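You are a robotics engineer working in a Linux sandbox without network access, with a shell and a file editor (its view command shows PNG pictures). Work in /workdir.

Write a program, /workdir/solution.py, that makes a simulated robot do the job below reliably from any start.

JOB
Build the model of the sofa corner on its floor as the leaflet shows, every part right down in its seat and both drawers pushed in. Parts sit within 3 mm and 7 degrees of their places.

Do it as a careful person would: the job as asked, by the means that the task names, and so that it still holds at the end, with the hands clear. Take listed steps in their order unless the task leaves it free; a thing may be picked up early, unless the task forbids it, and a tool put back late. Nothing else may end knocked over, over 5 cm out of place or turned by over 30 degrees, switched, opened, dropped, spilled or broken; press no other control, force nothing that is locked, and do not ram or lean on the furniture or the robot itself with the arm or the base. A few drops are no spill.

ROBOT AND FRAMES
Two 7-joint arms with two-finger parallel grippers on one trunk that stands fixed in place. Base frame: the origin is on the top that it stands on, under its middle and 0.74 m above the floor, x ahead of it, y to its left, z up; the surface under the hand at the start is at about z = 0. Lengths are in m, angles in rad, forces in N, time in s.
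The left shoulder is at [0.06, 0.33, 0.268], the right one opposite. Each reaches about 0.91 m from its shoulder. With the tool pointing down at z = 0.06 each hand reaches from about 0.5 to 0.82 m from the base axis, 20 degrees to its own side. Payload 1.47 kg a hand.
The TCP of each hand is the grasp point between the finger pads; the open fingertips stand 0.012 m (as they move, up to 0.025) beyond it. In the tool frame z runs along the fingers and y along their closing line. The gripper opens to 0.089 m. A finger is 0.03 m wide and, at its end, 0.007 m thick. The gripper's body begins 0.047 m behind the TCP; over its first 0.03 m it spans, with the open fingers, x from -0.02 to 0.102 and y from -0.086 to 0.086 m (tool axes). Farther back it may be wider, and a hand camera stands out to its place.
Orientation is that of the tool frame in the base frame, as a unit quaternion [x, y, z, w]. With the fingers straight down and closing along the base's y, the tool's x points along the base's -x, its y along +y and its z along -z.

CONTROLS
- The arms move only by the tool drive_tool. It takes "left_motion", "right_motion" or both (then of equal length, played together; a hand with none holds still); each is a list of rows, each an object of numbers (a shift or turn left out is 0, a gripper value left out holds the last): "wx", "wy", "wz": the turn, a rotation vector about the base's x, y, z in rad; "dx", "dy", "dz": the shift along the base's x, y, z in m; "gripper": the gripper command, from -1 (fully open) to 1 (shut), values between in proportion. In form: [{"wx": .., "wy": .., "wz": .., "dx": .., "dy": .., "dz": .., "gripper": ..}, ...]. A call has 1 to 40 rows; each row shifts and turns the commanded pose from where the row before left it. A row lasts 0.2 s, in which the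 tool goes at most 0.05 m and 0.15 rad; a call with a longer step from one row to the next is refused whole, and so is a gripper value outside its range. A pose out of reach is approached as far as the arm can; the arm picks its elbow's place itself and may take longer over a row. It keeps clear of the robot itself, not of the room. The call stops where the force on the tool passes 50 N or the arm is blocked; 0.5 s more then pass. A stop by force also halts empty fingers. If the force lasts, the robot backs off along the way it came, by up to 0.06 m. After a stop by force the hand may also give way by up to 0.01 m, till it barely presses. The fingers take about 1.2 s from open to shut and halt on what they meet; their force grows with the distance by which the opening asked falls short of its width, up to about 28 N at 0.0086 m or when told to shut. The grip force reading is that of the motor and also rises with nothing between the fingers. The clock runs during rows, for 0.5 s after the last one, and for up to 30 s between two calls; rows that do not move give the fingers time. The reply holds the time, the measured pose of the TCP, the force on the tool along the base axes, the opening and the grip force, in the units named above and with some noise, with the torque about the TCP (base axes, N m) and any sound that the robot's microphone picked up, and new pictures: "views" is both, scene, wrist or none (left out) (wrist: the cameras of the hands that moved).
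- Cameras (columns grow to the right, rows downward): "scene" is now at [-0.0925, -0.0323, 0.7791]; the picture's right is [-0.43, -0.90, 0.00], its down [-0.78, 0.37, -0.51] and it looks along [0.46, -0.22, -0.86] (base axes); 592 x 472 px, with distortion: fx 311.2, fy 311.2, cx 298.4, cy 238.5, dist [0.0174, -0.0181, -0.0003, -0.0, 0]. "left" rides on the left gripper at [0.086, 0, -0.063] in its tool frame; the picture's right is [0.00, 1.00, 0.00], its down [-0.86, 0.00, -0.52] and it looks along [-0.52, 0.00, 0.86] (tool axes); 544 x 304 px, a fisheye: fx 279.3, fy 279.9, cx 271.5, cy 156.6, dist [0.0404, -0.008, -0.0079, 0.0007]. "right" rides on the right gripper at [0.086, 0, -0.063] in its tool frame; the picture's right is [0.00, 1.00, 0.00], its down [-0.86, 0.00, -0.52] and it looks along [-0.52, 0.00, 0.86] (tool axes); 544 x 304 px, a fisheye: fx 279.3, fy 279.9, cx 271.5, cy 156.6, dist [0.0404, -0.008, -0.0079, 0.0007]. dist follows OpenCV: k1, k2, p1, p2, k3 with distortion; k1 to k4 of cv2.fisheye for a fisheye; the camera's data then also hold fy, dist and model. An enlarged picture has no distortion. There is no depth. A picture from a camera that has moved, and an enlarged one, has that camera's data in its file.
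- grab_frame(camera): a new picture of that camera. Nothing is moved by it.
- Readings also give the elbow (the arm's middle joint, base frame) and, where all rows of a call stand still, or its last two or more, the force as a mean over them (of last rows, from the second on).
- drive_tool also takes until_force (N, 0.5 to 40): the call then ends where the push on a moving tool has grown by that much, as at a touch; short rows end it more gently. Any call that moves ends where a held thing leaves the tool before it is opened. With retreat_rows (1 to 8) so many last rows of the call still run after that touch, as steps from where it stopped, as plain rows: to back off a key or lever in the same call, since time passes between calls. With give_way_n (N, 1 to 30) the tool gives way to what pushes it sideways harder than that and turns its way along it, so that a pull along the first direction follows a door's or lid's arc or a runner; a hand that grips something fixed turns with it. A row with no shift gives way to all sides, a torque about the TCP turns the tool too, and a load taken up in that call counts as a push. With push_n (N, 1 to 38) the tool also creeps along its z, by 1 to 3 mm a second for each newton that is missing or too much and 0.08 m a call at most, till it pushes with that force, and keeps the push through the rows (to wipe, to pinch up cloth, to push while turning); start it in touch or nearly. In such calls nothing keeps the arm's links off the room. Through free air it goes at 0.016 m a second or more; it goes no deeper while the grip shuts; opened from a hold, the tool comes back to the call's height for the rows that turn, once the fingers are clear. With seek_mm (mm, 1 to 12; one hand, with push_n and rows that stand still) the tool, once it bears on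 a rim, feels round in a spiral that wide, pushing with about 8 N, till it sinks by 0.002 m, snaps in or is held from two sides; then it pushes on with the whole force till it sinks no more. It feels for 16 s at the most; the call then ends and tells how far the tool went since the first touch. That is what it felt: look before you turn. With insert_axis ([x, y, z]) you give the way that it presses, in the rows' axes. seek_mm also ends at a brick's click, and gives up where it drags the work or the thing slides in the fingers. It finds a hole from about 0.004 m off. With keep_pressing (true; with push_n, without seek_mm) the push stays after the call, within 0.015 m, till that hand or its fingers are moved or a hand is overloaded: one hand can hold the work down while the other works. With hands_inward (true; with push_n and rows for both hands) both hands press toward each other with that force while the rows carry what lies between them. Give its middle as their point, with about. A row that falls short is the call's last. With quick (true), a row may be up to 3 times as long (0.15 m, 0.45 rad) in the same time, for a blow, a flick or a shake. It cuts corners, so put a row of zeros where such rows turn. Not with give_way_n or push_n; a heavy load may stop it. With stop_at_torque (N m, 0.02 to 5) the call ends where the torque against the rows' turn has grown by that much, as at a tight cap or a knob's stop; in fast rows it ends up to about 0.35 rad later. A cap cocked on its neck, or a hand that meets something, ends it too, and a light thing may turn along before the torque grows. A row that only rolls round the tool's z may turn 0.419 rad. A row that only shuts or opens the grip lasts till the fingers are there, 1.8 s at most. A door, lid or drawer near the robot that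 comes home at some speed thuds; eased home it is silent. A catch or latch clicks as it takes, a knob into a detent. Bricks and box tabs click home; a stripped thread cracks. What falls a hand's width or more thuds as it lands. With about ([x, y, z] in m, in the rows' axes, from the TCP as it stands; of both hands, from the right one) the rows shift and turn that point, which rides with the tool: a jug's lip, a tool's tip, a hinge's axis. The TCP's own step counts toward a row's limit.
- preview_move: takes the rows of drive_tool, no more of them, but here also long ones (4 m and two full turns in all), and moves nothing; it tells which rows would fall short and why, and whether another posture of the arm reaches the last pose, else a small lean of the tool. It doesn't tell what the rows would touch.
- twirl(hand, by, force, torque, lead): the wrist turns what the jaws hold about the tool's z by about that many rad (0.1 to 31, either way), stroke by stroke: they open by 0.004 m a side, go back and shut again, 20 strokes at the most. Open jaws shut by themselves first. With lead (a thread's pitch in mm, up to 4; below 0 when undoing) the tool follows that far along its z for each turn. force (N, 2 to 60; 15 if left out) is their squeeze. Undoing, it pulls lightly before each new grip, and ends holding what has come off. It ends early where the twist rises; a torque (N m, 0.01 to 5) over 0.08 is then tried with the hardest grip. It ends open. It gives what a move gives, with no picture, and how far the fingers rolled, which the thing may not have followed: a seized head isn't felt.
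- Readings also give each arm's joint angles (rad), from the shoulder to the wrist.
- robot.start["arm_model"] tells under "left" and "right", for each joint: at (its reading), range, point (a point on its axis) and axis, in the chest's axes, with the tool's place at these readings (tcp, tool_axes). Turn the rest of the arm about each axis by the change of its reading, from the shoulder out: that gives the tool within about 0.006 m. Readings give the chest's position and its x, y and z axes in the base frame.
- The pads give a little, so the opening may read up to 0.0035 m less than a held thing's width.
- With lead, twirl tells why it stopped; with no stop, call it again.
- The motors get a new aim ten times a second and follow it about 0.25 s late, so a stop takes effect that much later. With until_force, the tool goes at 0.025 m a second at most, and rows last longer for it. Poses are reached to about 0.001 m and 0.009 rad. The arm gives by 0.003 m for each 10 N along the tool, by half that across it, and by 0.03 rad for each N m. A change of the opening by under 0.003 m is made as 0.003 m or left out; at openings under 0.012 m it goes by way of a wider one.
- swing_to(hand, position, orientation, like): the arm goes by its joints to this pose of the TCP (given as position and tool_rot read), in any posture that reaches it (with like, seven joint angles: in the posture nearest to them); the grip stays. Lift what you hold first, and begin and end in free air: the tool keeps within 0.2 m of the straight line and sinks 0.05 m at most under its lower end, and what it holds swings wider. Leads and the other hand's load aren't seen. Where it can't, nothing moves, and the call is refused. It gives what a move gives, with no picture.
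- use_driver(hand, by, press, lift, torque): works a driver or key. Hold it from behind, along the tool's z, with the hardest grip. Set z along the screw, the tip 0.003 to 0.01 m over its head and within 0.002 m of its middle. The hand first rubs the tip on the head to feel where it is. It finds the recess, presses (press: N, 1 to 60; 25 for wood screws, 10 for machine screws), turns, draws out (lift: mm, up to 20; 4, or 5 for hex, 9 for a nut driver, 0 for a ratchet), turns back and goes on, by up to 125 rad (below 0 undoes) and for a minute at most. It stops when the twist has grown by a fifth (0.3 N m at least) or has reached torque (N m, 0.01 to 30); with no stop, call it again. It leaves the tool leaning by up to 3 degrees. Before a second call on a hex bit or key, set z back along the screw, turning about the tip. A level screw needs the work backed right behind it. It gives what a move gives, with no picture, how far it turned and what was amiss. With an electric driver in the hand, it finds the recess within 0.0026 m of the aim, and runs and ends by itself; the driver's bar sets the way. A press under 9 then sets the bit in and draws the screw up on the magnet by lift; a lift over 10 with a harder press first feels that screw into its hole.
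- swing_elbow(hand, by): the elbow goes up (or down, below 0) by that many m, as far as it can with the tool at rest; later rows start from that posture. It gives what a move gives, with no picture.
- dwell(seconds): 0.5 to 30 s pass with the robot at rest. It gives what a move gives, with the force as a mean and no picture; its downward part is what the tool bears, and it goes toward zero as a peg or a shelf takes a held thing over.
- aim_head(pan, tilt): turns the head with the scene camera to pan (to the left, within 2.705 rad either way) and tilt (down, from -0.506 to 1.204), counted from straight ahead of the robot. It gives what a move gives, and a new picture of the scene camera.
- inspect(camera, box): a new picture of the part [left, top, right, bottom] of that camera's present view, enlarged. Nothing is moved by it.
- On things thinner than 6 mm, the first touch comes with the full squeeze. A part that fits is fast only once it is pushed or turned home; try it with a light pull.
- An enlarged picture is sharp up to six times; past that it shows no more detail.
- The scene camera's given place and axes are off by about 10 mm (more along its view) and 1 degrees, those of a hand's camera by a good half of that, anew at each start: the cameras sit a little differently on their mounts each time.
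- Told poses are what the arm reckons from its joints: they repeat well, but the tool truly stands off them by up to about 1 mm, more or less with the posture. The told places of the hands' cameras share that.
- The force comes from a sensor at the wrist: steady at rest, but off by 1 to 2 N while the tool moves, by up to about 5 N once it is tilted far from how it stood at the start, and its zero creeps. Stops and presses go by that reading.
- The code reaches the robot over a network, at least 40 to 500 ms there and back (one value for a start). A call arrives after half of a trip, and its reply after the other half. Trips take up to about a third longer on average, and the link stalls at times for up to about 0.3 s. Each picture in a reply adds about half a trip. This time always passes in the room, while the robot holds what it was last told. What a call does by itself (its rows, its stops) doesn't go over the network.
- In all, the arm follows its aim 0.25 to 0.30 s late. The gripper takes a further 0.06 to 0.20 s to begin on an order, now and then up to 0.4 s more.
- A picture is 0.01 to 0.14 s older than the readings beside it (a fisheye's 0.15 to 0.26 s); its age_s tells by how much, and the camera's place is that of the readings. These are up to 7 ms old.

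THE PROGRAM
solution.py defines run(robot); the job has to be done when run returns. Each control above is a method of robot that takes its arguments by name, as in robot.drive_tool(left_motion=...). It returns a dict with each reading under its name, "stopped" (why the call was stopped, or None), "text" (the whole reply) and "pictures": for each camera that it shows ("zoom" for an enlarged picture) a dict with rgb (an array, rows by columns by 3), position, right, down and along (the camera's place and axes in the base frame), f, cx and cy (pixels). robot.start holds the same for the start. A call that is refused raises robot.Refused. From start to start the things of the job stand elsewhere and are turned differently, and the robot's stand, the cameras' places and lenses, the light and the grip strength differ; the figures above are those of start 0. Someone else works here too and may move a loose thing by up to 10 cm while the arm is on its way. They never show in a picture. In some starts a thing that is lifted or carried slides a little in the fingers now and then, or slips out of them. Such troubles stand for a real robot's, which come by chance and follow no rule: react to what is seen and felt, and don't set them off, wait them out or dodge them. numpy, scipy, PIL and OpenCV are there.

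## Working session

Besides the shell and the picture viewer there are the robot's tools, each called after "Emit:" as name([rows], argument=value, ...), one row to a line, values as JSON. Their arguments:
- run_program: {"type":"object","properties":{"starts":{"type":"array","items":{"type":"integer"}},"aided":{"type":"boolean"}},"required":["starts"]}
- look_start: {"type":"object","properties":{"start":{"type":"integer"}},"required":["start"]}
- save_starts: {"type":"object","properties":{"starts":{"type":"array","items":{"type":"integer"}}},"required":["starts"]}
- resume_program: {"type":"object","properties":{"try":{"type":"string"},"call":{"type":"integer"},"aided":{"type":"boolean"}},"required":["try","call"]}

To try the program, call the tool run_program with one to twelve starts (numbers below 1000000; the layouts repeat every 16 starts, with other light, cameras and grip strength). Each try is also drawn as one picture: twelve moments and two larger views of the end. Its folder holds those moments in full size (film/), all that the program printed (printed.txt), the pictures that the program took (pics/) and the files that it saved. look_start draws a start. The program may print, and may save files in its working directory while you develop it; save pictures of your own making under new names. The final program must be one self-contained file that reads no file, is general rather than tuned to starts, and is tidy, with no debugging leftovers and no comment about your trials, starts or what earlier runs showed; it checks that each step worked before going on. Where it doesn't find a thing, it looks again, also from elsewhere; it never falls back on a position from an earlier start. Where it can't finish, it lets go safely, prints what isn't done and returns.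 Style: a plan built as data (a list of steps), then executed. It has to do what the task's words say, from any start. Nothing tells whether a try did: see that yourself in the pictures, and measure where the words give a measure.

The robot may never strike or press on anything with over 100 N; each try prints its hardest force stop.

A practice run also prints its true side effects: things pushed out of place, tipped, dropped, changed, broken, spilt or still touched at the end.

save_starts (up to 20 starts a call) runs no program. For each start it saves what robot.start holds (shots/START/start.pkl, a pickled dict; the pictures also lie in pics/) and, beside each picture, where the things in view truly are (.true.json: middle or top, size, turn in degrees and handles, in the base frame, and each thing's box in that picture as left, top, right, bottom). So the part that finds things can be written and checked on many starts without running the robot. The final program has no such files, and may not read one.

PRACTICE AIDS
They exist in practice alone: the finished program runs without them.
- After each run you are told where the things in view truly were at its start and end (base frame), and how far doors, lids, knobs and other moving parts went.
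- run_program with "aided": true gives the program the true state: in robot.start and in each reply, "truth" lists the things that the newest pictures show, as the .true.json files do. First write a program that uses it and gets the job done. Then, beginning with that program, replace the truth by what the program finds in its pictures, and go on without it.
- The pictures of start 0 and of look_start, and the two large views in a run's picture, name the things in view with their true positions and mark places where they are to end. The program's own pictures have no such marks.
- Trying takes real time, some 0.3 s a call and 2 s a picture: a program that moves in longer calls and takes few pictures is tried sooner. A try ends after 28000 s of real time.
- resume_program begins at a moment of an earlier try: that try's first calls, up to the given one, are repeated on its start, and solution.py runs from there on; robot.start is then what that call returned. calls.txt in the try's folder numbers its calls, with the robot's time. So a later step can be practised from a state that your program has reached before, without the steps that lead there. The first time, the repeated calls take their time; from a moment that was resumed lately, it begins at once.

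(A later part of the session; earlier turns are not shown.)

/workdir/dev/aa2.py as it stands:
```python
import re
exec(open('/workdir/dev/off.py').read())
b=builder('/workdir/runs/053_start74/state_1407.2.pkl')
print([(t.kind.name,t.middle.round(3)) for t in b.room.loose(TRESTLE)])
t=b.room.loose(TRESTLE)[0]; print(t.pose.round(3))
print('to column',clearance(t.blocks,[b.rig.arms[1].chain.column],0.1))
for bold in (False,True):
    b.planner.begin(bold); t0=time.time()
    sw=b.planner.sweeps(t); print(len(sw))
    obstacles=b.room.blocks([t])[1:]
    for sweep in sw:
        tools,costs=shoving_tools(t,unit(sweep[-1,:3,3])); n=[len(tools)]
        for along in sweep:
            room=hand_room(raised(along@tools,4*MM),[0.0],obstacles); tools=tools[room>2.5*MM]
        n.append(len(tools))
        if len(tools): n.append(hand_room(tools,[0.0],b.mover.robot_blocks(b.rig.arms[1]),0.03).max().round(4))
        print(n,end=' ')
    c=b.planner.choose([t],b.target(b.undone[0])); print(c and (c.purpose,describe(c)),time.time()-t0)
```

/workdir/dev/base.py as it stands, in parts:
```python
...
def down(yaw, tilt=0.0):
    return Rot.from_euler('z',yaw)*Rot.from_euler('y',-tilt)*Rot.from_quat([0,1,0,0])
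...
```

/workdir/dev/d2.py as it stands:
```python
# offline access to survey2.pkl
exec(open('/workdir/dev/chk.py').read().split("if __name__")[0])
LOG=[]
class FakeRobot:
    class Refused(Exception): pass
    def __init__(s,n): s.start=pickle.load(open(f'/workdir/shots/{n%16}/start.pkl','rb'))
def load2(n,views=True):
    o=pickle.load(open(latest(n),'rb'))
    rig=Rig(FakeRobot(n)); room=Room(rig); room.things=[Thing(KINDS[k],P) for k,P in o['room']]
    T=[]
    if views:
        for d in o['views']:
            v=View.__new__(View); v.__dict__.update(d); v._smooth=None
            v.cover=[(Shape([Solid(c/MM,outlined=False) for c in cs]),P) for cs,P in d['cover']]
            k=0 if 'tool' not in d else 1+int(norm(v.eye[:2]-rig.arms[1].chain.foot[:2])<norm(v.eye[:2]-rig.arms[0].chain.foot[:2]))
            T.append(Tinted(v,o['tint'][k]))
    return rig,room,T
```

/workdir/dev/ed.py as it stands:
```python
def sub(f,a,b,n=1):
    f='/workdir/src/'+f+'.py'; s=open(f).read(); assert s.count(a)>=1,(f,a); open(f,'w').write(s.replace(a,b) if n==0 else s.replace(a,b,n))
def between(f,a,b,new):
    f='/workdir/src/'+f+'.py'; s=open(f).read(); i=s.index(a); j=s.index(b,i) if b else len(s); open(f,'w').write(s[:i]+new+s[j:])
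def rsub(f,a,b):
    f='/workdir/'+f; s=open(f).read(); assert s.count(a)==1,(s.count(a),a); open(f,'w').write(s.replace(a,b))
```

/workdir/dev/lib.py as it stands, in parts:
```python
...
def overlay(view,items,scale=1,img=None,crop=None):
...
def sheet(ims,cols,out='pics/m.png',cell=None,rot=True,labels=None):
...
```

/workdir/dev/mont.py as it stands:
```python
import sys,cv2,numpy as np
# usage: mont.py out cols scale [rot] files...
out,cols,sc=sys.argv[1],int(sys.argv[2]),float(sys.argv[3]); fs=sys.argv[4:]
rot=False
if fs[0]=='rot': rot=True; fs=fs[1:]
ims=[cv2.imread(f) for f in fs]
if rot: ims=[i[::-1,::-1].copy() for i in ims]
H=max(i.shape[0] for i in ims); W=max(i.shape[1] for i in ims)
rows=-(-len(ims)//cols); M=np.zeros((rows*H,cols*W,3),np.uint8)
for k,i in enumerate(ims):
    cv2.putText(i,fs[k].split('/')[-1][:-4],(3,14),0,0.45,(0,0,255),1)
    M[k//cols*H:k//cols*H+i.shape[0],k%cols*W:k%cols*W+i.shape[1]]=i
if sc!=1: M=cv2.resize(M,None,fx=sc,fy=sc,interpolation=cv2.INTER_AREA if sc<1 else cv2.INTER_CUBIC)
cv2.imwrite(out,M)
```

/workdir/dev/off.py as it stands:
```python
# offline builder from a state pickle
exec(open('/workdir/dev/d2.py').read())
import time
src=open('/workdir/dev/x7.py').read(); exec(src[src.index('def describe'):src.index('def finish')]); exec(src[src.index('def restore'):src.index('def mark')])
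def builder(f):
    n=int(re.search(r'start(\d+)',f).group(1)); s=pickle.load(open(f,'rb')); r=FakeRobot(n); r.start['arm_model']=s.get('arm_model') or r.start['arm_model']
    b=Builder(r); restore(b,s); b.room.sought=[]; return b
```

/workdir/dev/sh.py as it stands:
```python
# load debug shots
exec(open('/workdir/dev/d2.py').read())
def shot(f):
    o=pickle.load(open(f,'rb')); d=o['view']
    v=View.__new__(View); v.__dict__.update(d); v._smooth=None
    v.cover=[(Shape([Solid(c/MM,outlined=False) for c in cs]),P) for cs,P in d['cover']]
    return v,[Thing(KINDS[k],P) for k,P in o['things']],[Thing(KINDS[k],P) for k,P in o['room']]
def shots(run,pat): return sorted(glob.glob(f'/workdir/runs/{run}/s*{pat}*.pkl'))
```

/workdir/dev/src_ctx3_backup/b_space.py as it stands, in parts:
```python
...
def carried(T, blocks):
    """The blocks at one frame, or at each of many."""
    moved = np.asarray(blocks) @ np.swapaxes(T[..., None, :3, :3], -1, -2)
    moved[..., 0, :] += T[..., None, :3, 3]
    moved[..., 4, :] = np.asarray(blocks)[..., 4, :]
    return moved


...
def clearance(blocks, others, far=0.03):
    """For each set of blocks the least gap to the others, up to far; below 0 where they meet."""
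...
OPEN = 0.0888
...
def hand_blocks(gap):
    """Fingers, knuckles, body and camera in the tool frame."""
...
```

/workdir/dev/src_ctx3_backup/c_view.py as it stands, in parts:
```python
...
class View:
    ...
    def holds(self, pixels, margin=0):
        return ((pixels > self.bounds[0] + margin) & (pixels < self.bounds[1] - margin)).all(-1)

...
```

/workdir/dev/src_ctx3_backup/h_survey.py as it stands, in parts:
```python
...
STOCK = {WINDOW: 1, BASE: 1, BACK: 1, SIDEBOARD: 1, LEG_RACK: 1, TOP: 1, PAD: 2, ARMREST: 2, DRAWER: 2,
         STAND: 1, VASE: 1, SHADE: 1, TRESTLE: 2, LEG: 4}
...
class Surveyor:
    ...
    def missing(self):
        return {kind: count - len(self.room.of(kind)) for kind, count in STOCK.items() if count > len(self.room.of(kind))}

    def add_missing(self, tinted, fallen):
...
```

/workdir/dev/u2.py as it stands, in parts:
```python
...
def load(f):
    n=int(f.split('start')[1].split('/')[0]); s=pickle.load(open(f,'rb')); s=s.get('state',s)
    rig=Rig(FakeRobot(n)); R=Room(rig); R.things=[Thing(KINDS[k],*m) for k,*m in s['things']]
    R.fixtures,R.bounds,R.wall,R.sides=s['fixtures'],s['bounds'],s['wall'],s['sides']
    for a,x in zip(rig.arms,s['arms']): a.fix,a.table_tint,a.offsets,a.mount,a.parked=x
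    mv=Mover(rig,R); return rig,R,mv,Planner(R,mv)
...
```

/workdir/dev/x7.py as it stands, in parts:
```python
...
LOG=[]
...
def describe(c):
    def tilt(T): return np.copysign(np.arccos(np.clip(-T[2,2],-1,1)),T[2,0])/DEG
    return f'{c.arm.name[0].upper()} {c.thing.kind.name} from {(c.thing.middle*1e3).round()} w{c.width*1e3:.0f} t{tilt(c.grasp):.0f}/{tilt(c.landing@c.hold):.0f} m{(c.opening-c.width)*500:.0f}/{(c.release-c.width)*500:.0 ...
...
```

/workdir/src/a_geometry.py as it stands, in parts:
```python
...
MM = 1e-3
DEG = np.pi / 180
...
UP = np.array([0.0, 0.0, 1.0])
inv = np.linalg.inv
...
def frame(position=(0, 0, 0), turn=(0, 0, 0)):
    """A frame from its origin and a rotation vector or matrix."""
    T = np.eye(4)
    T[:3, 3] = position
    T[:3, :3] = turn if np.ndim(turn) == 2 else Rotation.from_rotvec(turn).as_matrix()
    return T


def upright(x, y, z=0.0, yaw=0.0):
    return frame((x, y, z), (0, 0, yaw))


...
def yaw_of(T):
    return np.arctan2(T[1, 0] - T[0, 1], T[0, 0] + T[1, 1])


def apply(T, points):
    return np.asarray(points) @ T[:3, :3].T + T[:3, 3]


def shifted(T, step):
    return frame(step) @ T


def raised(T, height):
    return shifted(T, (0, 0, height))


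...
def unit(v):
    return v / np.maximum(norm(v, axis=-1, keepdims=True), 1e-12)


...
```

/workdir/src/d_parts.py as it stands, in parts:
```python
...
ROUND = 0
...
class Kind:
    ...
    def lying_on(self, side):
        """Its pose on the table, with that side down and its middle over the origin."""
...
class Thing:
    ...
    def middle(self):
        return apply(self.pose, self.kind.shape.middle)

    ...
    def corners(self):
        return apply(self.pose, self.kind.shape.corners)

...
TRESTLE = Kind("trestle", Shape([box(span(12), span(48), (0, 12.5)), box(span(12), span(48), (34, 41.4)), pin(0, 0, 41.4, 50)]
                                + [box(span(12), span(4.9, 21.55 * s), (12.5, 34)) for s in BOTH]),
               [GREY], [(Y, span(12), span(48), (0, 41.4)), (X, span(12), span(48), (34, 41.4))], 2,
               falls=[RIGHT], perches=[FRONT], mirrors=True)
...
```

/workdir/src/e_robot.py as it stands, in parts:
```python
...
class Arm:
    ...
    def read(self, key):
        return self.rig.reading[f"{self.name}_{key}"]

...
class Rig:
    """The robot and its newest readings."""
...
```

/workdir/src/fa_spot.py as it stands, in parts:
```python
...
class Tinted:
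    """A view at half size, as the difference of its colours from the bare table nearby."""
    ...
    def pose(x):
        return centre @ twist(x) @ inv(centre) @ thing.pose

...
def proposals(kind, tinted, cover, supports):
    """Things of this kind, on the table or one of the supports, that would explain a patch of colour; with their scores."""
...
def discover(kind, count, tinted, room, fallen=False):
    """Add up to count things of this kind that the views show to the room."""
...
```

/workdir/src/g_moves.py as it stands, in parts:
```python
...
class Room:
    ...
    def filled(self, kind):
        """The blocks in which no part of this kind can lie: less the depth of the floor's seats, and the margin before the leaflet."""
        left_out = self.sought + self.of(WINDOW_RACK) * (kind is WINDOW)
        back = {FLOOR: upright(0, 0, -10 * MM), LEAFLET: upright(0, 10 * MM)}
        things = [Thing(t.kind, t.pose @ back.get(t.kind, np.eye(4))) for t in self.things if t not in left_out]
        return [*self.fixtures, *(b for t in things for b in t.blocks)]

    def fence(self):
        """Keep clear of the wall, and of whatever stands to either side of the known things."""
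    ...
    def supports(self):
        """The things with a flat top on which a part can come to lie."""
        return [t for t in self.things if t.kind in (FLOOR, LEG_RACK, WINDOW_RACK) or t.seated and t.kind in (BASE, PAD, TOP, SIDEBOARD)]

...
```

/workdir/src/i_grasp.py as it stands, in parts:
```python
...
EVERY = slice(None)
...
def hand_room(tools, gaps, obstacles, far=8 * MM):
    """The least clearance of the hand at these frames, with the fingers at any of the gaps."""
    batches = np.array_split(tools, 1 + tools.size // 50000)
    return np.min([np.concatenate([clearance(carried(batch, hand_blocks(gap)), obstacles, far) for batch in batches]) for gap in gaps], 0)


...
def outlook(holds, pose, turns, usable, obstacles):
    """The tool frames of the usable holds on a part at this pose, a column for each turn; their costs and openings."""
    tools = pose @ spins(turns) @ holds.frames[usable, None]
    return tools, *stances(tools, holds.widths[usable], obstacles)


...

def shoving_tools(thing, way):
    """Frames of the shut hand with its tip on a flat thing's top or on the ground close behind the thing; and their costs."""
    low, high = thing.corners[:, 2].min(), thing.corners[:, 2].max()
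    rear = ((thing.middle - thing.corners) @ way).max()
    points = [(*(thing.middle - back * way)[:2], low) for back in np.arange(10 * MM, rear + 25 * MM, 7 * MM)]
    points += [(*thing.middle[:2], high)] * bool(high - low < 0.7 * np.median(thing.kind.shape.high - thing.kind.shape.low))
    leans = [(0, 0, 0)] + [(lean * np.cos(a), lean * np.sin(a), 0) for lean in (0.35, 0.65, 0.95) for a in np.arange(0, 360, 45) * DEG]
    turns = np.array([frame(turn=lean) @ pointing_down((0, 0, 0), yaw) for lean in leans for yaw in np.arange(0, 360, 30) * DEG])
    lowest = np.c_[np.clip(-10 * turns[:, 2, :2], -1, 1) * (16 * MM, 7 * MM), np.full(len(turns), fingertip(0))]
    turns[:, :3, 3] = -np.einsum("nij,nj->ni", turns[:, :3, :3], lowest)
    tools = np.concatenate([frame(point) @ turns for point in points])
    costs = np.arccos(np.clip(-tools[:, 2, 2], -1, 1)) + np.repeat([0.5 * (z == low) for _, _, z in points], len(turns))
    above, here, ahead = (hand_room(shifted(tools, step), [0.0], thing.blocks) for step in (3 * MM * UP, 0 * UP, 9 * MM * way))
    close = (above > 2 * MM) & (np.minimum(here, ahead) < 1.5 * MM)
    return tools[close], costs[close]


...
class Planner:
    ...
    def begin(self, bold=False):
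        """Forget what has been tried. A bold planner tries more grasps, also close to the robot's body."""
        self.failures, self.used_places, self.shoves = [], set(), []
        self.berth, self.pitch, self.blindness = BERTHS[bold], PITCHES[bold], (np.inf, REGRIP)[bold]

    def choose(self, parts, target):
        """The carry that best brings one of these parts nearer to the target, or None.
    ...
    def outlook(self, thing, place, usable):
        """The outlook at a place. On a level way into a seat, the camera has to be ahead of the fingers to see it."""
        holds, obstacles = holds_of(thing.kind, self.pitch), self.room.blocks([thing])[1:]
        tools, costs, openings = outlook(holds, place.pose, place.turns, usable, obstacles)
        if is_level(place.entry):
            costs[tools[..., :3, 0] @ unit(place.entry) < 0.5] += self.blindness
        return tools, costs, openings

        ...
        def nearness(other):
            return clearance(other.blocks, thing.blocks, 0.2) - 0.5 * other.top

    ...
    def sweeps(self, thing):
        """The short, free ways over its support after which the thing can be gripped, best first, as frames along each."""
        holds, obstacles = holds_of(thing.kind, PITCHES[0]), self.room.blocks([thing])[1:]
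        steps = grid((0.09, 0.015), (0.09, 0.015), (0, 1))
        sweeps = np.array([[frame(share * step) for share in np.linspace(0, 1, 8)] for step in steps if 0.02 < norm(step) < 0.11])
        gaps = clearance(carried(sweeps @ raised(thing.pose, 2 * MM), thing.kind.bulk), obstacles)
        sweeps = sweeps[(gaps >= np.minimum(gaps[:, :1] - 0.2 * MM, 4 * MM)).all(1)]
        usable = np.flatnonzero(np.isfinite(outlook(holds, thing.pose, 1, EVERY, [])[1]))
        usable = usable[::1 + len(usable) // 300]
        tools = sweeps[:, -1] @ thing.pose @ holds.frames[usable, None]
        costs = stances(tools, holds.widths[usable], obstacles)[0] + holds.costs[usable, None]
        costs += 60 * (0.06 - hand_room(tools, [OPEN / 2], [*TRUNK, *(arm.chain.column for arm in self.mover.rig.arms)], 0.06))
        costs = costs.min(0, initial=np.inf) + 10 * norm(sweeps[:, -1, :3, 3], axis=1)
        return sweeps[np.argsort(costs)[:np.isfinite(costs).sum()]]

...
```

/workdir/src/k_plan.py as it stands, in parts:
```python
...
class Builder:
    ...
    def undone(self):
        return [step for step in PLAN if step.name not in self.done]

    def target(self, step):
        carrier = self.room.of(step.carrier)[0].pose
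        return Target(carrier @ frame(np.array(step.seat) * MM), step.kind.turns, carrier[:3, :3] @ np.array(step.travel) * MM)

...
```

```bash
cd /workdir; rm -f pics/m.png; python dev/mont.py pics/m.png 3 0.7 rot $(ls runs/058_start74/pics/*.png | sort -t/ -k4 -n | awk -F/ '{n=$4+0; print n, $0}' | sort -n | tail -62 | head -6 | cut -d' ' -f2); cat src/fa_spot.py | sed -n 95,255p
```

```text
            if thing.kind.mirrors:      # paper looks the same
                free &= ~self.view.covered(self.on_level(pixels, ground), [pair for pair in cover if pair[0] is LEAFLET.shape])
            if free.sum() <= least * len(free):
                return None
            means.append(self.likeness(thing.kind)[tuple(pixels[free].T[::-1])].mean())
        return means[0] - means[1]


def in_reach(points):
    return (points[..., 0] > -0.1) & (points[..., 0] < 0.75) & (np.abs(points[..., 1]) < 1.0)


def slid(pose, x):
    """The pose shifted over the table by x[0] and x[1], and turned on the spot by x[2]."""
    return frame(pose[:3, 3] + (x[0], x[1], 0), upright(0, 0, 0, x[2])[:3, :3] @ pose[:3, :3])


def look_alikes(thing, fallen):
    """The thing turned half round about those of its own axes for which only its holes tell the difference."""
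    about, kind = frame(thing.kind.shape.middle), thing.kind
    axes = [Z] * (kind.turns == 1) + [Y, X][:1 + (kind.turns == 1)] * bool(fallen and kind.shape.holes and kind.grips)
    return [Thing(kind, thing.pose @ about @ frame(turn=np.pi * np.eye(3)[axis]) @ inv(about)) for axis in axes]


def spins_freely(thing):
    return thing.kind.turns == ROUND and abs(thing.pose[2, 2]) > 0.9


def refit(thing, views, cover, reach, turn, widths=(1.2, 0.7, 0.4, 0.3, 0.3)):
    """The thing where its edges fit these views, up to reach and turn from where it was thought to be; and the fit."""
    turn = 1e-6 if spins_freely(thing) else turn
    cell = reach / 8
    steps = grid((reach, cell), (reach, cell), (turn, max(cell / thing.kind.shape.radius, turn / 8)))
    found = fit(views, thing.kind.shape, lambda v, x: inv(v.T) @ slid(thing.pose, x), np.zeros(3), [reach, reach, turn],
                cover=cover, search=(steps, 1.5 * reach + turn * thing.kind.shape.radius, 0.7 * cell), widths=widths)
    return Thing(thing.kind, slid(thing.pose, found.x)), found


def refit_end(window, view):
    """The window set right along its length by its nearer end, which the long edges outweigh in a fit of the whole."""
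    outward = np.sign(apply(inv(window.pose), view.eye)) * (1, 0, 0)
    found = fit([view], WINDOW_END, lambda v, x: inv(v.T) @ window.pose @ frame((80 * MM + x[0]) * outward), [-6 * MM], [20 * MM],
                search=(grid((14 * MM, 0.3 * MM)), 25 * MM, 0.4 * MM), widths=(0.5, 0.3))
    return Thing(WINDOW, window.pose @ frame(found.x[0] * outward)) if found.spread[0] < 0.3 * MM else window


def refit_freely(thing, views, cover, slack, widths, shape=None):
    """The thing with all six freedoms fitted, turned about its middle; and the fit."""
    centre = frame(thing.middle)

    def pose(x):
        return centre @ twist(x) @ inv(centre) @ thing.pose

    found = fit(views, shape or thing.kind.shape, lambda v, x: inv(v.T) @ pose(x), np.zeros(6), np.repeat(slack, 3), cover, widths=widths)
    return Thing(thing.kind, pose(found.x)), found


def find_at_seat(kind, seat, views, cover):
    """A part as these views show it in a seat or, if that is clearly more like them, caught on its way in; and the match."""
    thing, best = refit_freely(Thing(kind, seat.pose), views, cover, (2 * MM, 0.03), CLOSING, kind.seated_shape)
    say("at seat", kind.name, best.x * 1e3, best.match, best.seen)
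    if best.match >= CERTAIN:
        return thing, best.match
    tip = 0.16 * (seat.entry[2] != 0)
    slack = np.array([3 * MM, 3 * MM, 3 * MM, 0.1, 0.1, 1e-6 if kind.turns == ROUND else 0.05])
    steps = grid((2 * MM, 1 * MM), (2 * MM, 1 * MM), (3 * MM, 1 * MM), (tip / 2, 0.02), (tip / 2, 0.02), (0, 1))
    search, fits = (steps, 4 * MM + tip * kind.shape.radius, 0.8 * MM), []
    backs = np.arange(3 * MM, norm(seat.entry) + 3 * MM, 5 * MM)
    for shape, back, (x, y) in itertools.product({kind.shape, kind.seated_shape}, backs, grid((tip, 0.16), (tip, 0.16))):
        start = shifted(seat.pose, -back * unit(seat.entry)) @ frame(turn=(x, y, 0))
        found = fit(views, shape, lambda v, x: inv(v.T) @ start @ twist(x), np.zeros(6), slack, cover, search, CLOSING[1:])
        fits.append((found, start @ twist(found.x)))
    found, pose = max(fits, key=lambda pair: pair[0].evidence)
    say("caught", step_between(seat.pose, pose) * 1e3, found.match)
    return (Thing(kind, pose), found.match) if found.match > best.match + 0.08 else (thing, best.match)


def proposals(kind, tinted, cover, supports):
    """Things of this kind, on the table or one of the supports, that would explain a patch of colour; with their scores."""
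    found = []
    rests = kind.rests if supports else kind.rests[:1 + len(kind.falls)]
    for seen, support, rest in itertools.product(tinted, [None, *supports], rests):
        model = Thing(kind, raised(rest, support.top if support else 0.0))
        likeness = seen.likeness(kind)
        sweep = 0 if spins_freely(model) else 360 if kind.turns != 2 or rest is not kind.rests[0] else 180
        for point in seen.patches(kind, model.middle[2], cover):
            if support and not support.lies_under(point):
                continue
            reach = int((0.8 if kind.mirrors else 0.5) * kind.shape.radius * seen.view.focal[0] / COARSE / norm(point - seen.view.eye)) + 3
            yaws = np.arange(0, sweep + 1, 10 if kind.shape.radius > 0.05 else 15) * DEG
            turned_ones = [Thing(kind, upright(0, 0, 0, yaw) @ model.pose) for yaw in yaws]
            found.append(max((seen.slide(Thing(kind, shifted(t.pose, point - t.middle)), likeness, reach) for t in turned_ones),
                             key=lambda pair: pair[0]))
    return sorted((pair for pair in found if pair[0] > 0.25), key=lambda pair: -pair[0])


def alike(a, b, reach, turn):
    """Whether two things of one kind stand much the same."""
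    if norm(a.middle - b.middle) > reach:
        return False
    agree = dot(a.pose[:3, :3].T, b.pose[:3, :3].T)
    return agree[2] > np.cos(turn) and (a.kind.turns == ROUND or np.abs(agree).min() > np.cos(turn))


def best_of(fits):
    """Of a thing and its look-alikes, each with its fit, the one that fits best; in doubt if another does nearly as well."""
    (thing, found), *rivals = sorted(fits, key=lambda pair: -pair[1].evidence)
    thing.doubt = any(found.evidence - rival.evidence < 0.12 for _, rival in rivals)
    return thing, found


def refit_leaning(thing, views, cover):
    """The thing fitted from leans to all sides; and the fit."""
    about = frame(thing.middle)
    leans = [about @ frame(turn=(x, y, 0)) @ inv(about) @ thing.pose for x, y in grid((0.3, 0.3), (0.3, 0.3))]
    fits = [refit_freely(Thing(thing.kind, pose), views, cover, (0.01, 0.4), (5, 4, 3, 2.5, 2, 1.3)) for pose in leans]
    best = max(fits, key=lambda pair: pair[1].evidence)[0]
    return best_of([refit_freely(twin, views, cover, (3 * MM, 0.1), CLOSING[:3]) for twin in (best, *look_alikes(best, True))])


def appraise(thing, tinted, cover, reach=10 * MM, fallen=False, leaning=False):
    """The thing fitted to the views that show it from different sides, and from 0 to 1 how well they bear it out."""
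    showing, sides = [], []
    for seen in sorted(tinted, key=lambda t: norm(t.view.project(thing.middle) / t.view.size - 0.5)):
        side = unit(seen.view.eye - thing.middle)
        if len(showing) < 5 and all(side @ other < 0.995 for other in sides) and seen.contrast(thing, cover) is not None:
            showing.append(seen)
            sides.append(side)
    if not showing:
        return 0.0, thing
    views = [seen.view for seen in showing]
    first = refit(thing, views, cover, reach, 12 * DEG, CLOSING[:3])
    thing, found = best_of([first, *(refit(twin, views, cover, 3 * MM, 2 * DEG, CLOSING[:3]) for twin in look_alikes(first[0], fallen))])
    if leaning and len(views) > 1 and found.match < 0.85:
        leant, better = refit_leaning(thing, views, cover)
        if better.match > found.match + 0.12:
            thing, found = leant, better
    thing.fallen = fallen
    contrasts = [seen.contrast(thing, cover) or 0.0 for seen in showing]
    thing.info = ([round(float(c),2) for c in contrasts], round(float(found.match), 2)); thing.views=views
    return np.mean(np.clip([*contrasts, 0.2], 0, 0.6)) / 0.6 * found.match ** 2, thing


def discover(kind, count, tinted, room, fallen=False):
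    """Add up to count things of this kind that the views show to the room."""
    cover, taken, tried, rated = room.cover(), room.filled(kind), [], []
    for _, thing in proposals(kind, tinted, cover, room.supports() if fallen else []):
        if len(tried) < 6 + 4 * count + 10 * fallen and not any(alike(thing, t, 7 * MM, 20 * DEG) for t in tried) \
                and clearance(thing.blocks, taken) > -8 * MM:
            tried.append(thing)
            merit, thing = appraise(thing, tinted, cover, fallen=fallen, leaning=fallen and len(tried) <= 4 * count + 2)
            aside = abs(apply(inv(room.floor.pose), thing.middle)[0])
            merit *= np.interp(aside, (KIT_REACH - 0.08, KIT_REACH), (1, 0.4)) * 0.7 ** max(room.times_lost(thing) - 1, 0)
            rated += [(merit * (1.0 if thing.pose[2, 2] > 0.9 or fallen else 0.6), thing)] * bool(merit > 0.15)
    found = []
    LOG.append((kind, [r for r in rated if clearance(r[1].blocks, taken) > -3 * MM]))
    for _, thing in sorted(rated, key=lambda pair: -pair[0]):
        if len(found) < count and clearance(thing.blocks, room.filled(kind)) > -3 * MM:
            found.append(thing)
            room.things.append(thing)
    return found
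```

View /workdir/pics/m.png

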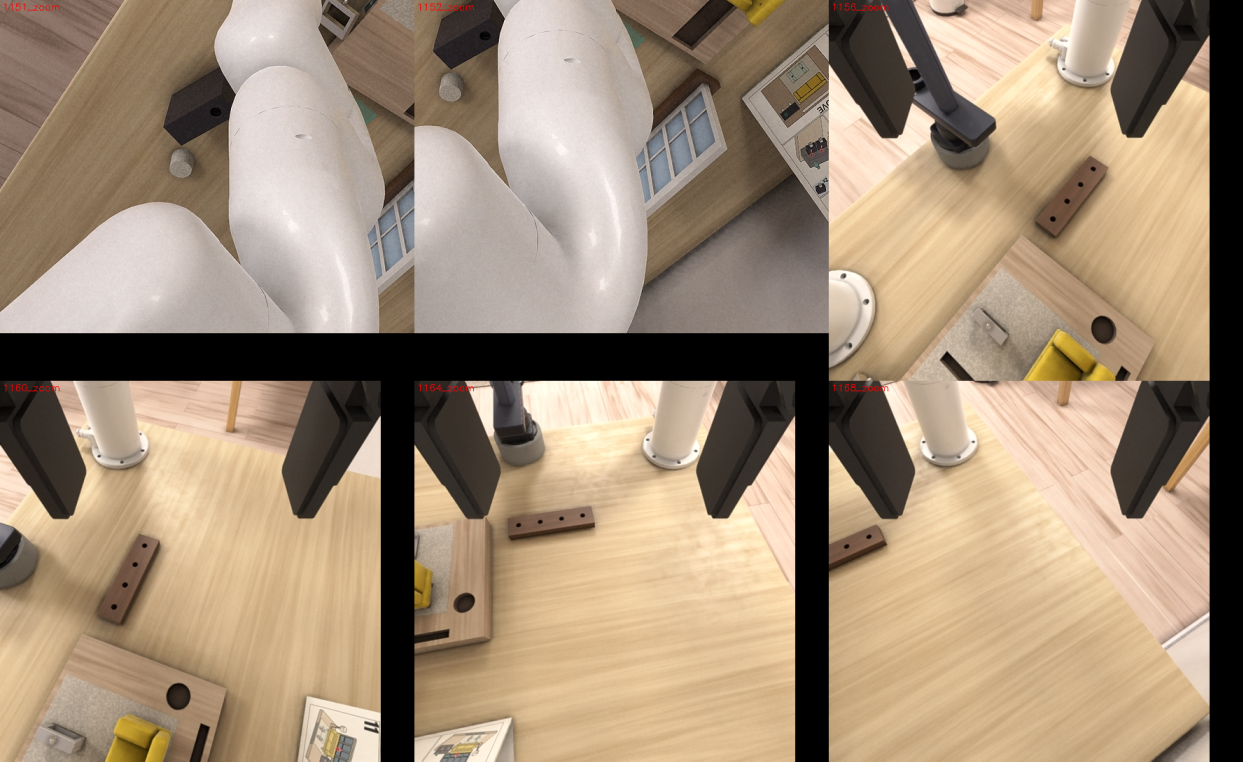

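```bash
cd /workdir; ls runs/058_start74/s*again*.jpg | tail -4; ls runs/058_start74/s*.jpg | wc -l; rm -f pics/m.png; python dev/mont.py pics/m.png 3 0.8 $(ls runs/058_start74/s*again*.jpg | tail -3); sed -n 1,95p src/fa_spot.py; grep -n "def take_stock" -A12 src/h_survey.py
```

```text
runs/058_start74/s066_againtrestle_trestle.jpg
runs/058_start74/s067_againtrestle_lampshade.jpg
runs/058_start74/s068_againtrestle_lampshade.jpg
runs/058_start74/s069_againtrestle_lampshade.jpg
69


# ---------------------------------------------------------------------------
# Finding the parts by their colours and outlines
# ---------------------------------------------------------------------------

COARSE = 2
KIT_REACH = 0.68      # what lies farther from the floor than this is more likely somebody else's
CERTAIN, SURE, FAIR = 0.8, 0.72, 0.62       # the least matches of a part that is where it is thought to be, by how likely that is
CLOSING = (2, 1.3, 1, 0.8)      # mm: how far from an outline its edges are sought, in the rounds of a fit to several views
TINT_NOISE = np.array([0.03, 0.04, 0.25], np.float32)


def tints(colours):
    red, green, blue = np.moveaxis(np.log(colours + 8), -1, 0)
    return np.stack([red - green, green - blue, green], -1)


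def table_tint(views, floor):
    """The table's colour in one camera, from round the floor."""
    points = apply(floor, grid((0.3, 0.01), (0.2, 0.01), (0, 1)) + FLOOR.shape.middle * (1, 1, 0))
    found = []
    for view in views:
        pixels = view.project(points)
        keep = view.holds(pixels) & ~view.covered(points + 1 * MM * UP, [(FLOOR.shape, floor)])
        found.append(sample(view.smooth, pixels)[0][keep])
    return np.median(tints(np.vstack(found)), 0)


class Tinted:
    """A view at half size, as the difference of its colours from the bare table nearby."""

    def __init__(self, view, table):
        self.view, self.maps = view, {}
        tint = tints(view.smooth[::COARSE, ::COARSE]) - table.astype(np.float32)
        ground = 0
        for tolerance in (2.5, 1.2):
            bare = np.exp(-0.5 * (((tint - ground) / (tolerance * TINT_NOISE)) ** 2).sum(2, keepdims=True))
            ground = cv2.GaussianBlur(tint * bare, (0, 0), 10) / (cv2.GaussianBlur(bare, (0, 0), 10)[..., None] + 0.03)
        self.tint = (tint - ground * np.float32((1, 1, 0.5))) / TINT_NOISE

    def likeness(self, kind):
        """From 0 to 1, how much of each pixel has the colour of this kind."""
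        for colour in set(kind.colours) - set(self.maps):
            aim = np.float32(colour) / TINT_NOISE
            share = np.clip(self.tint @ aim / (aim @ aim), 0, 1.6)
            stray = norm(self.tint - share[..., None] * aim, axis=2) / (1.5 + 0.2 * share * norm(aim))
            self.maps[colour] = np.minimum(share, 1) * np.exp(-0.5 * stray ** 2)
        return np.max([self.maps[colour] for colour in kind.colours], 0)

    def on_level(self, pixels, z):
        """Where the lines of sight through these pixels of the half-size picture cross a height."""
        view = self.view
        rays = np.insert((np.atleast_2d(pixels) * COARSE - view.centre) / view.focal, 2, 1, 1) @ view.T[:3, :3].T
        return view.eye + rays * ((z - view.eye[2]) / np.minimum(rays[:, 2:], -0.05))

    def stencil(self, thing):
        """The thing's silhouette less a band round it, and the pixel of its corner."""
        outlines = [self.view.project(cloud) / COARSE for cloud in thing.coloured]
        corner = np.floor(np.vstack(outlines).min(0)).astype(int) - 4
        inside = np.zeros(np.clip(np.ceil(np.vstack(outlines).max(0)).astype(int) + 5 - corner, 1, 600)[::-1], np.uint8)
        for outline in outlines:
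            cv2.fillConvexPoly(inside, cv2.convexHull(np.round((outline - corner) * 8).astype(np.int32)), 1, shift=3)
        band = cv2.dilate(inside, np.ones((7, 7))) - inside
        return np.float32(inside / max(inside.sum(), 1) - band / max(band.sum(), 1)), corner

    def slide(self, thing, likeness, reach):
        """Slide the thing over its support, by up to reach pixels, to where its colour fills it best."""
        stencil, corner = self.stencil(thing)
        size = np.array(stencil.shape[::-1]) + 2 * reach
        patch = cv2.warpAffine(likeness, np.c_[np.eye(2), reach - corner], tuple(size), flags=cv2.INTER_NEAREST)
        _, score, _, place = cv2.minMaxLoc(cv2.matchTemplate(patch, stencil, cv2.TM_CCORR))
        pixel = self.view.project(thing.middle) / COARSE + place - reach
        return score, Thing(thing.kind, shifted(thing.pose, self.on_level(pixel, thing.middle[2])[0] - thing.middle))

    def patches(self, kind, z, cover):
        """Places at this height where the picture has a patch of the kind's colour."""
        likeness = self.likeness(kind)
        scale = self.view.focal[0] / COARSE / (1.3 * (self.view.eye[2] - z))
        size = max(1.0, 0.3 * scale * np.prod(kind.shape.high - kind.shape.low) ** (1 / 3))
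        blob = cv2.GaussianBlur(likeness, (0, 0), size) - cv2.GaussianBlur(likeness, (0, 0), 2.5 * size)
        peaks = np.argwhere((blob > 0.12) & (blob == cv2.dilate(blob, np.ones((int(4 * size) | 1,) * 2))))[:, ::-1]
        points = self.on_level(peaks, z)
        return points[self.view.holds(peaks * COARSE, 4) & in_reach(points) & ~self.view.covered(points, cover)]

    def contrast(self, thing, cover):
        """How much more of its colour lies inside the thing's outline than outside; None if too little is in view."""
        if not self.view.holds(self.view.project(thing.middle)):
            return None
        stencil, corner = self.stencil(thing)
        means, ground = [], FLOOR_TOP if thing.corners[:, 2].min() > FLOOR_TOP / 2 else 0.0
        for part, z, least in ((stencil > 0, thing.middle[2], 0.55), (stencil < 0, ground + 1 * MM, 0.25)):
            pixels = np.argwhere(part)[::1 + part.sum() // 200, ::-1] + corner
            free = self.view.holds(pixels * COARSE) & ~self.view.covered(self.on_level(pixels, z), cover)
            if thing.kind.mirrors:      # paper looks the same
222:    def take_stock(self, tinted=(), fallen=True, offsets=(0.0, 0.17)):
223-        """Find all parts of the kit, looking again from elsewhere for those not seen at first."""
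224-        for offset in offsets:
225-            if self.missing():
226-                tinted = [*tinted, *self.views_all_round(offset)]
227-                self.add_missing(tinted, fallen)
228-        self.room.fence()
```

View /workdir/pics/m.png

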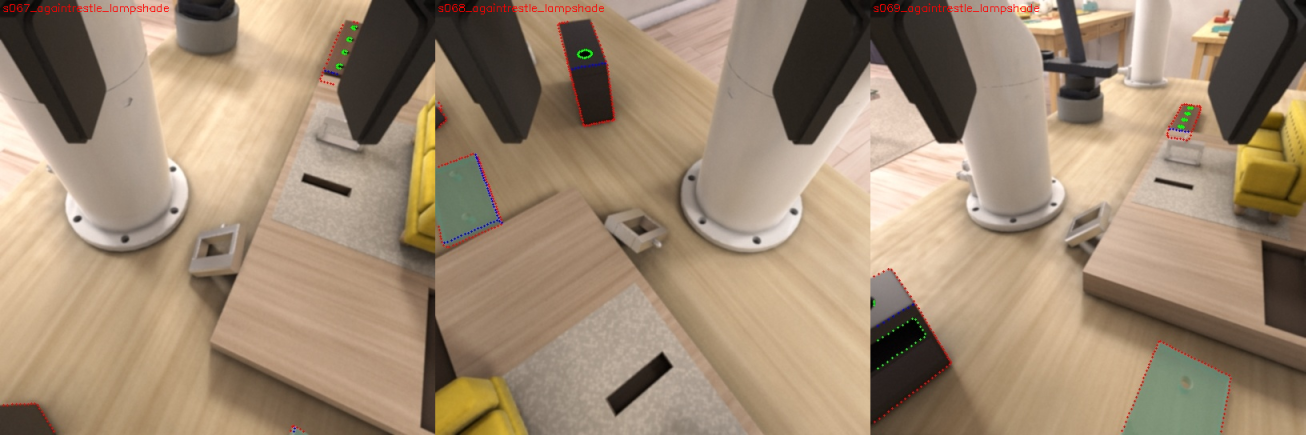

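```bash
cd /workdir; sed -n 1,62p src/d_parts.py; grep -n "add_missing\|discover(" src/*.py
```

```text
# ---------------------------------------------------------------------------
# The kit (mm). Each part has its origin in the middle of its underside,
# x to the right and y to the back as it stands in the model.
# ---------------------------------------------------------------------------

X, Y, Z = range(3)
ROUND = 0

# Colours as they differ from the table's: log red/green, log green/blue, log brightness.
BEECH, YELLOW, BRASS = (0.08, 0.10, -0.15), (0.03, 0.80, 0.0), (0.11, 0.44, -0.2)
GREY, BLUE, DARK, BLACK = (-0.07, -0.14, 0.1), (-0.2, -0.3, 0.1), (-0.05, -0.22, -0.9), (0.0, -0.07, -1.3)
GREEN, TEAL, BROWN = (-0.32, -0.06, 0.0), (-0.45, -0.16, -0.6), (0.11, -0.05, -0.55)


@dataclass(eq=False)
class Kind:
    name: str
    shape: Shape
    colours: tuple = ()
    grips: tuple = ()       # (closing axis, x, y and z range of what the pads can bear on)
    turns: int = 1          # in how many ways it can be turned on the spot and look the same
    falls: tuple = ()       # the sides that it readily comes to lie on
    perches: tuple = ()     # other sides that it can stand on
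    mirrors: bool = False   # its sides mirror the table, so only upper faces show its colour
    seated_shape: Shape = None      # what shows of it in its seat, if not all

    def __post_init__(self):
        self.seated_shape = self.seated_shape or self.shape
        self.blocks = np.array([block(*np.c_[s.corners.min(0), s.corners.max(0)] / MM) for s in self.shape.solids])
        self.bulk = block(*np.c_[self.shape.low, self.shape.high] / MM)[None]
        self.rests = [np.eye(4)] + [self.lying_on(side) for side in (*self.falls, *self.perches)]

    def lying_on(self, side):
        """Its pose on the table, with that side down and its middle over the origin."""
        planes = ConvexHull(self.shape.corners).equations
        nearness = planes[:, :3] @ side / -(planes[:, :3] @ self.shape.middle + planes[:, 3])
        down = unit(planes[nearness > nearness.max() * (1 - 1e-6), :3].mean(0))
        T = frame(turn=Rotation.align_vectors([-UP], [down])[0].as_matrix())
        return shifted(T, -np.r_[apply(T, self.shape.middle)[:2], apply(T, self.shape.corners)[:, 2].min()])


@dataclass(eq=False)
class Thing:
    kind: Kind
    pose: np.ndarray
    seated: bool = False
    doubt: bool = False     # its sides were not clearly told apart
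    fallen: bool = False    # it may have come to lie on any of them

    @property
    def middle(self):
        return apply(self.pose, self.kind.shape.middle)

    @property
    def corners(self):
        return apply(self.pose, self.kind.shape.corners)

    @property
    def blocks(self):
        return carried(self.pose, self.kind.blocks)
src/fa_spot.py:238:def discover(kind, count, tinted, room, fallen=False):
src/h_survey.py:174:            self.add_missing(tinted, True)
src/h_survey.py:181:        self.add_missing(tinted, True)
src/h_survey.py:204:    def add_missing(self, tinted, fallen):
src/h_survey.py:206:            for thing in discover(kind, count, tinted, self.room, fallen):
src/h_survey.py:219:        self.add_missing(tinted, False)
src/h_survey.py:227:                self.add_missing(tinted, fallen)
```

```bash
cd /workdir; python - <<'E'
exec(open('/workdir/dev/ed.py').read())
sub('d_parts','''        down = unit(planes[nearness > nearness.max() * (1 - 1e-6), :3].mean(0))
        T = frame(turn=Rotation.align_vectors([-UP], [down])[0].as_matrix())
        return shifted(T, -np.r_[apply(T, self.shape.middle)[:2], apply(T, self.shape.corners)[:, 2].min()])
''','''        return self.balanced(planes[nearness > nearness.max() * (1 - 1e-6), :3].mean(0))

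    def balanced(self, down):
        T = frame(turn=Rotation.align_vectors([-UP], [unit(down)])[0].as_matrix())
        return shifted(T, -np.r_[apply(T, self.shape.middle)[:2], apply(T, self.shape.corners)[:, 2].min()])

    @property
    def leans(self):
        """Its poses on an edge, in which it may be propped up by something else."""
        edges = [down for down in itertools.product((-1, 0, 1), repeat=3) if np.count_nonzero(down) == 2]
        distinct = [down for down in edges if self.turns == 1 or (down[:2] == (1, 0) if self.turns == ROUND else down[:2] > (0, 0))]
        return [self.balanced(np.array(down, float)) for down in distinct]
''')
sub('fa_spot','''def proposals(kind, tinted, cover, supports):
    """Things of this kind, on the table or one of the supports, that would explain a patch of colour; with their scores."""
    found = []
    rests = kind.rests if supports else kind.rests[:1 + len(kind.falls)]
''','''def proposals(kind, rests, tinted, cover, supports):
    """Things of this kind, on the table or one of the supports, that would explain a patch of colour; with their scores."""
    found = []
''')
sub('fa_spot','''def discover(kind, count, tinted, room, fallen=False):
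    """Add up to count things of this kind that the views show to the room."""
    cover, taken, tried, rated = room.cover(), room.filled(kind), [], []
    for _, thing in proposals(kind, tinted, cover, room.supports() if fallen else []):
''','''def discover(kind, count, tinted, room, fallen=False, propped=False):
    """Add up to count things of this kind that the views show to the room."""
    cover, taken, tried, rated = room.cover(), room.filled(kind), [], []
    rests = kind.leans if propped else kind.rests if fallen else kind.rests[:1 + len(kind.falls)]
    for _, thing in proposals(kind, rests, tinted, cover, room.supports() if fallen else []):
''')
sub('h_survey','''    def add_missing(self, tinted, fallen):''','''    def add_missing(self, tinted, fallen, propped=False):''')
sub('h_survey','''self.room, fallen):
''','''self.room, fallen, propped):
''')
sub('h_survey','''                self.add_missing(tinted, fallen)
        self.room.fence()''','''                self.add_missing(tinted, fallen)
        if fallen:
            self.add_missing(tinted, fallen, propped=True)
        self.room.fence()''')
E
cat > dev/aa4.py <<'E'
import re
exec(open('/workdir/dev/off.py').read()); exec(open('/workdir/dev/sh.py').read().split("read())\n")[1])
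b=builder('/workdir/runs/058_start74/state_1946.7.pkl'); print(b.surveyor.missing())
V=[shot(f)[0] for f in shots('058_start74','again')[-3:]]
T=[Tinted(v,b.rig.arms[1].table_tint) for v in V]
t0=time.time()
found=discover(TRESTLE,1,T,b.room,True,True); print(time.time()-t0)
for m,t in sorted(LOG[-1][1],key=lambda p:-p[0]): print(round(m,2),t.middle*1e3,t.pose[2,:3],t.info)
sheet([overlay(v,[(t.kind.shape,t.pose) for t in found],2,crop=60) for v in V],3,cell=400)
for bold in (False,True):
    b.planner.begin(bold); t0=time.time(); c=b.planner.choose(found,b.target(b.undone[0])); print(c and (c.purpose,describe(c),c.landing[:3,3]*1e3),time.time()-t0)
E
rm -f pics/m.png; python dev/aa4.py; grep -n "take_stock" src/*.py
```

```text
{Kind(name='trestle', shape=<__main__.Shape object at 0x7fb176d18e20>, colours=[(-0.07, -0.14, 0.1)], grips=[(1, (-6.0, 6.0), (-24.0, 24.0), (0, 41.4)), (0, (-6.0, 6.0), (-24.0, 24.0), (34, 41.4))], turns=2, falls=[(1, 0, 0)], perches=[(0, -1, 0)], mirrors=True, seated_shape=<__main__.Shape object at 0x7fb176d18e20>): 1}
15.475377082824707
0.31 [ 173.78 -352.57   19.72] [-0.77 -0.63 -0.02] ([0.19, 0.37, 0.31], 0.83)
None 7.048253297805786
None 17.619383096694946
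src/h_survey.py:182:        self.take_stock(tinted)
src/h_survey.py:220:        self.take_stock(tinted, False, (0.17, 0.09))
src/h_survey.py:222:    def take_stock(self, tinted=(), fallen=True, offsets=(0.0, 0.17)):
src/k_plan.py:94:            self.surveyor.take_stock()
```

View /workdir/pics/m.png

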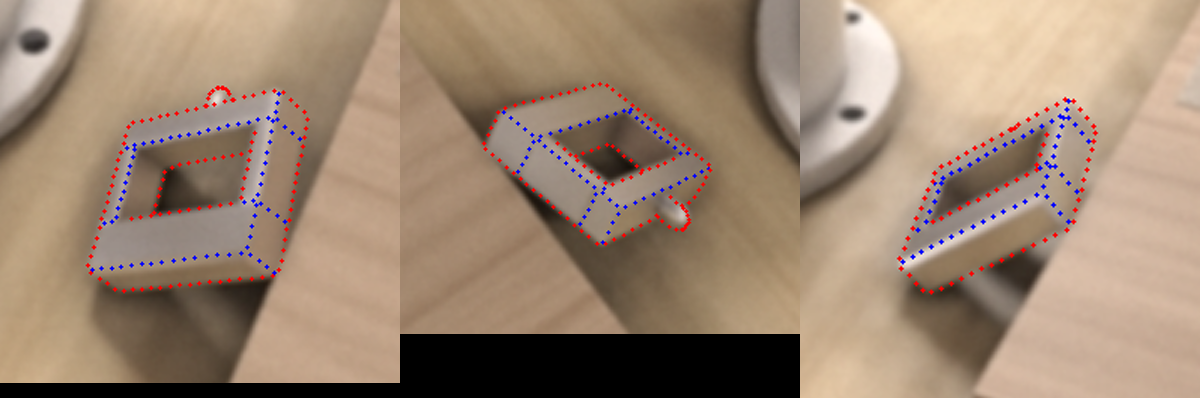

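```bash
cd /workdir; cat > dev/aa5.py <<'E'
exec(open('/workdir/dev/d2.py').read())
o=pickle.load(open('/workdir/runs/055_start74/oracle.pkl','rb')); F=np.array(o['frames'])
rig=Rig(FakeRobot(74)); R=rig.arms[1]
rows=[];bad=[];Z=[]
for key,gap in (('parked',0.0),('open',OPEN)):
    b=np.array(['no clear' in t for t in o[key]]); H=hand_blocks(gap); C=carried(F[:len(b)],H)
    d=np.stack([clearance(C[:,k:k+1],[R.chain.column],0.1) for k in range(len(H))],1)*1e3
    d=np.c_[np.minimum(d[:,:3],d[:,3:6]),d[:,6:]]; rows.append(d); bad.append(b)
d=np.vstack(rows); bad=np.concatenate(bad); names='pad back upper knuckle body wrist motor stalk camera'.split()
for k,n in enumerate(names):
    m=(d.argmin(1)==k)&(d.min(1)<30)
    print(n,'refused',np.sort(d[m&bad,k]).round().astype(int)[-14:].tolist(),'\n    accepted',np.sort(d[m&~bad,k]).round().astype(int)[:24].tolist())
E
python dev/aa5.py
```

```text
pad refused [10, 10, 10, 10, 11, 11, 12, 12, 12, 13, 15, 15, 15, 16] 
    accepted [7, 9, 9, 10, 11, 12, 13, 13, 13, 13, 14, 14, 14, 14, 14, 14, 14, 15, 16, 16, 17, 17, 17, 18]
back refused [-17, -4] 
    accepted [5, 8]
upper refused [-4, -3, -1, -1, 0, 1, 2, 2, 2, 3, 5, 5, 7, 8] 
    accepted [2, 6, 7, 8, 9, 9, 11, 13, 14, 17, 20, 21, 21, 24, 26, 27]
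knuckle refused [6, 6, 6, 8, 8, 8, 9, 9, 9, 12, 12, 12, 15, 17] 
    accepted [2, 7, 8, 8, 9, 11, 11, 12, 13, 14, 14, 15, 15, 15, 16, 17, 17, 18, 18, 18, 19, 20, 21, 21]
body refused [6, 6, 9, 9, 9, 12, 13, 16, 17] 
    accepted [5, 5, 6, 6, 6, 6, 6, 7, 7, 8, 8, 9, 9, 11, 12, 12, 13, 13, 15, 15, 15, 15, 16, 18]
wrist refused [5, 8, 8, 9, 12] 
    accepted [5, 6, 6, 7, 7, 8, 8, 8, 9, 10, 11, 11, 11, 12, 12, 12, 12, 13, 13, 13, 13, 13, 15, 15]
motor refused [6, 6] 
    accepted [5, 5, 5, 5, 5, 5, 6, 6, 6, 6, 8, 8, 9, 10, 10, 10, 10, 10, 11, 11, 11, 11, 11, 11]
stalk refused [] 
    accepted []
camera refused [5, 5, 6, 6, 27] 
    accepted [5, 5, 6, 6, 6, 6, 6, 6, 7, 7, 7, 8, 8, 8, 9, 9, 10, 10, 11, 12, 12, 12, 13, 13]
```

```bash
cd /workdir; python - <<'E'
exec(open('/workdir/dev/ed.py').read())
sub('i_grasp','''    above, here, ahead = (hand_room(shifted(tools, step), [0.0], thing.blocks) for step in (3 * MM * UP, 0 * UP, 9 * MM * way))
    close = (above > 2 * MM) & (np.minimum(here, ahead) < 1.5 * MM)
''','''    pads = hand_blocks(0.0)[[0, 3]]
    here, ahead = (clearance(carried(shifted(tools, step * way), pads), thing.blocks) for step in (0, 9 * MM))
    close = (hand_room(raised(tools, 3 * MM), [0.0], thing.blocks) > 2 * MM) & (np.minimum(here, ahead) < 1.5 * MM)
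''')
sub('i_grasp','''def shoving_tools(''','''def unpropped(thing):
    """The pose in which the thing lies where nothing props it up."""
    rest = thing.kind.lying_on(-thing.pose[2, :3])
    if rest[2, :3] @ thing.pose[2, :3] > np.cos(10 * DEG):
        return thing.pose
    return upright(*thing.middle[:2], max(thing.corners[:, 2].min(), 0), yaw_of(thing.pose @ inv(rest))) @ rest


def shoving_tools(''')
sub('i_grasp','''        usable = np.flatnonzero(np.isfinite(outlook(holds, thing.pose, 1, EVERY, [])[1]))
        usable = usable[::1 + len(usable) // 300]
        tools = sweeps[:, -1] @ thing.pose @ holds.frames[usable, None]
''','''        lying = unpropped(thing)
        usable = np.flatnonzero(np.isfinite(outlook(holds, lying, 1, EVERY, [])[1]))
        usable = usable[::1 + len(usable) // 300]
        tools = sweeps[:, -1] @ lying @ holds.frames[usable, None]
''')
E
python dev/aa4.py | tail -3; python dev/aa2.py | tail -1 | sed 's/.*\] (/(/'; python - <<'E'
import re
exec(open('/workdir/dev/off.py').read())
for k in STOCK:
    if k.grips: print(k.name,[round(float(np.degrees(np.arccos(min(1,k.lying_on(-r[2,:3])[2,:3]@r[2,:3]))))) for r in k.rests],[round(float(np.degrees(np.arccos(min(1,k.lying_on(-r[2,:3])[2,:3]@r[2,:3]))))) for r in k.leans])
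E
```

```text
0.31 [ 173.78 -352.57   19.72] [-0.77 -0.63 -0.02] ([0.19, 0.37, 0.31], 0.83)
None 8.62346601486206
None 17.42010807991028
('shove', 'R trestle from [ 111. -403.   24.] w0 t37/37 m0/0 h[12, -17, 71] so0') 31.43509554862976
window [0, 0] [45, 45, 45, 45, 45, 45]
base [0, 0, 0, 0] [45, 45, 45, 45, 45, 45, 45, 45, 45, 45, 45, 45]
back [0, 0, 0, 0, 0] [45, 45, 45, 45, 45, 45, 45, 45, 45, 45, 45, 45]
sideboard [0, 0, 0, 0, 0] [45, 45, 45, 45, 45, 45, 45, 45, 45, 45, 45, 45]
table top [0] [45, 45, 45, 45, 45, 45]
pad [0, 0, 0, 0] [45, 45, 45, 45, 45, 45]
armrest [0, 0, 0, 0, 0] [45, 45, 45, 45, 45, 45]
drawer [0, 0, 0, 0] [5, 45, 45, 45, 45, 45, 45, 45, 5, 45, 45, 45]
lamp stand [0, 0] [51, 39]
vase [0, 0] [33, 29]
lampshade [0, 0, 0] [45, 45]
trestle [0, 0, 0] [45, 24, 45, 45, 45, 45]
leg [0, 0] [39, 45]
```

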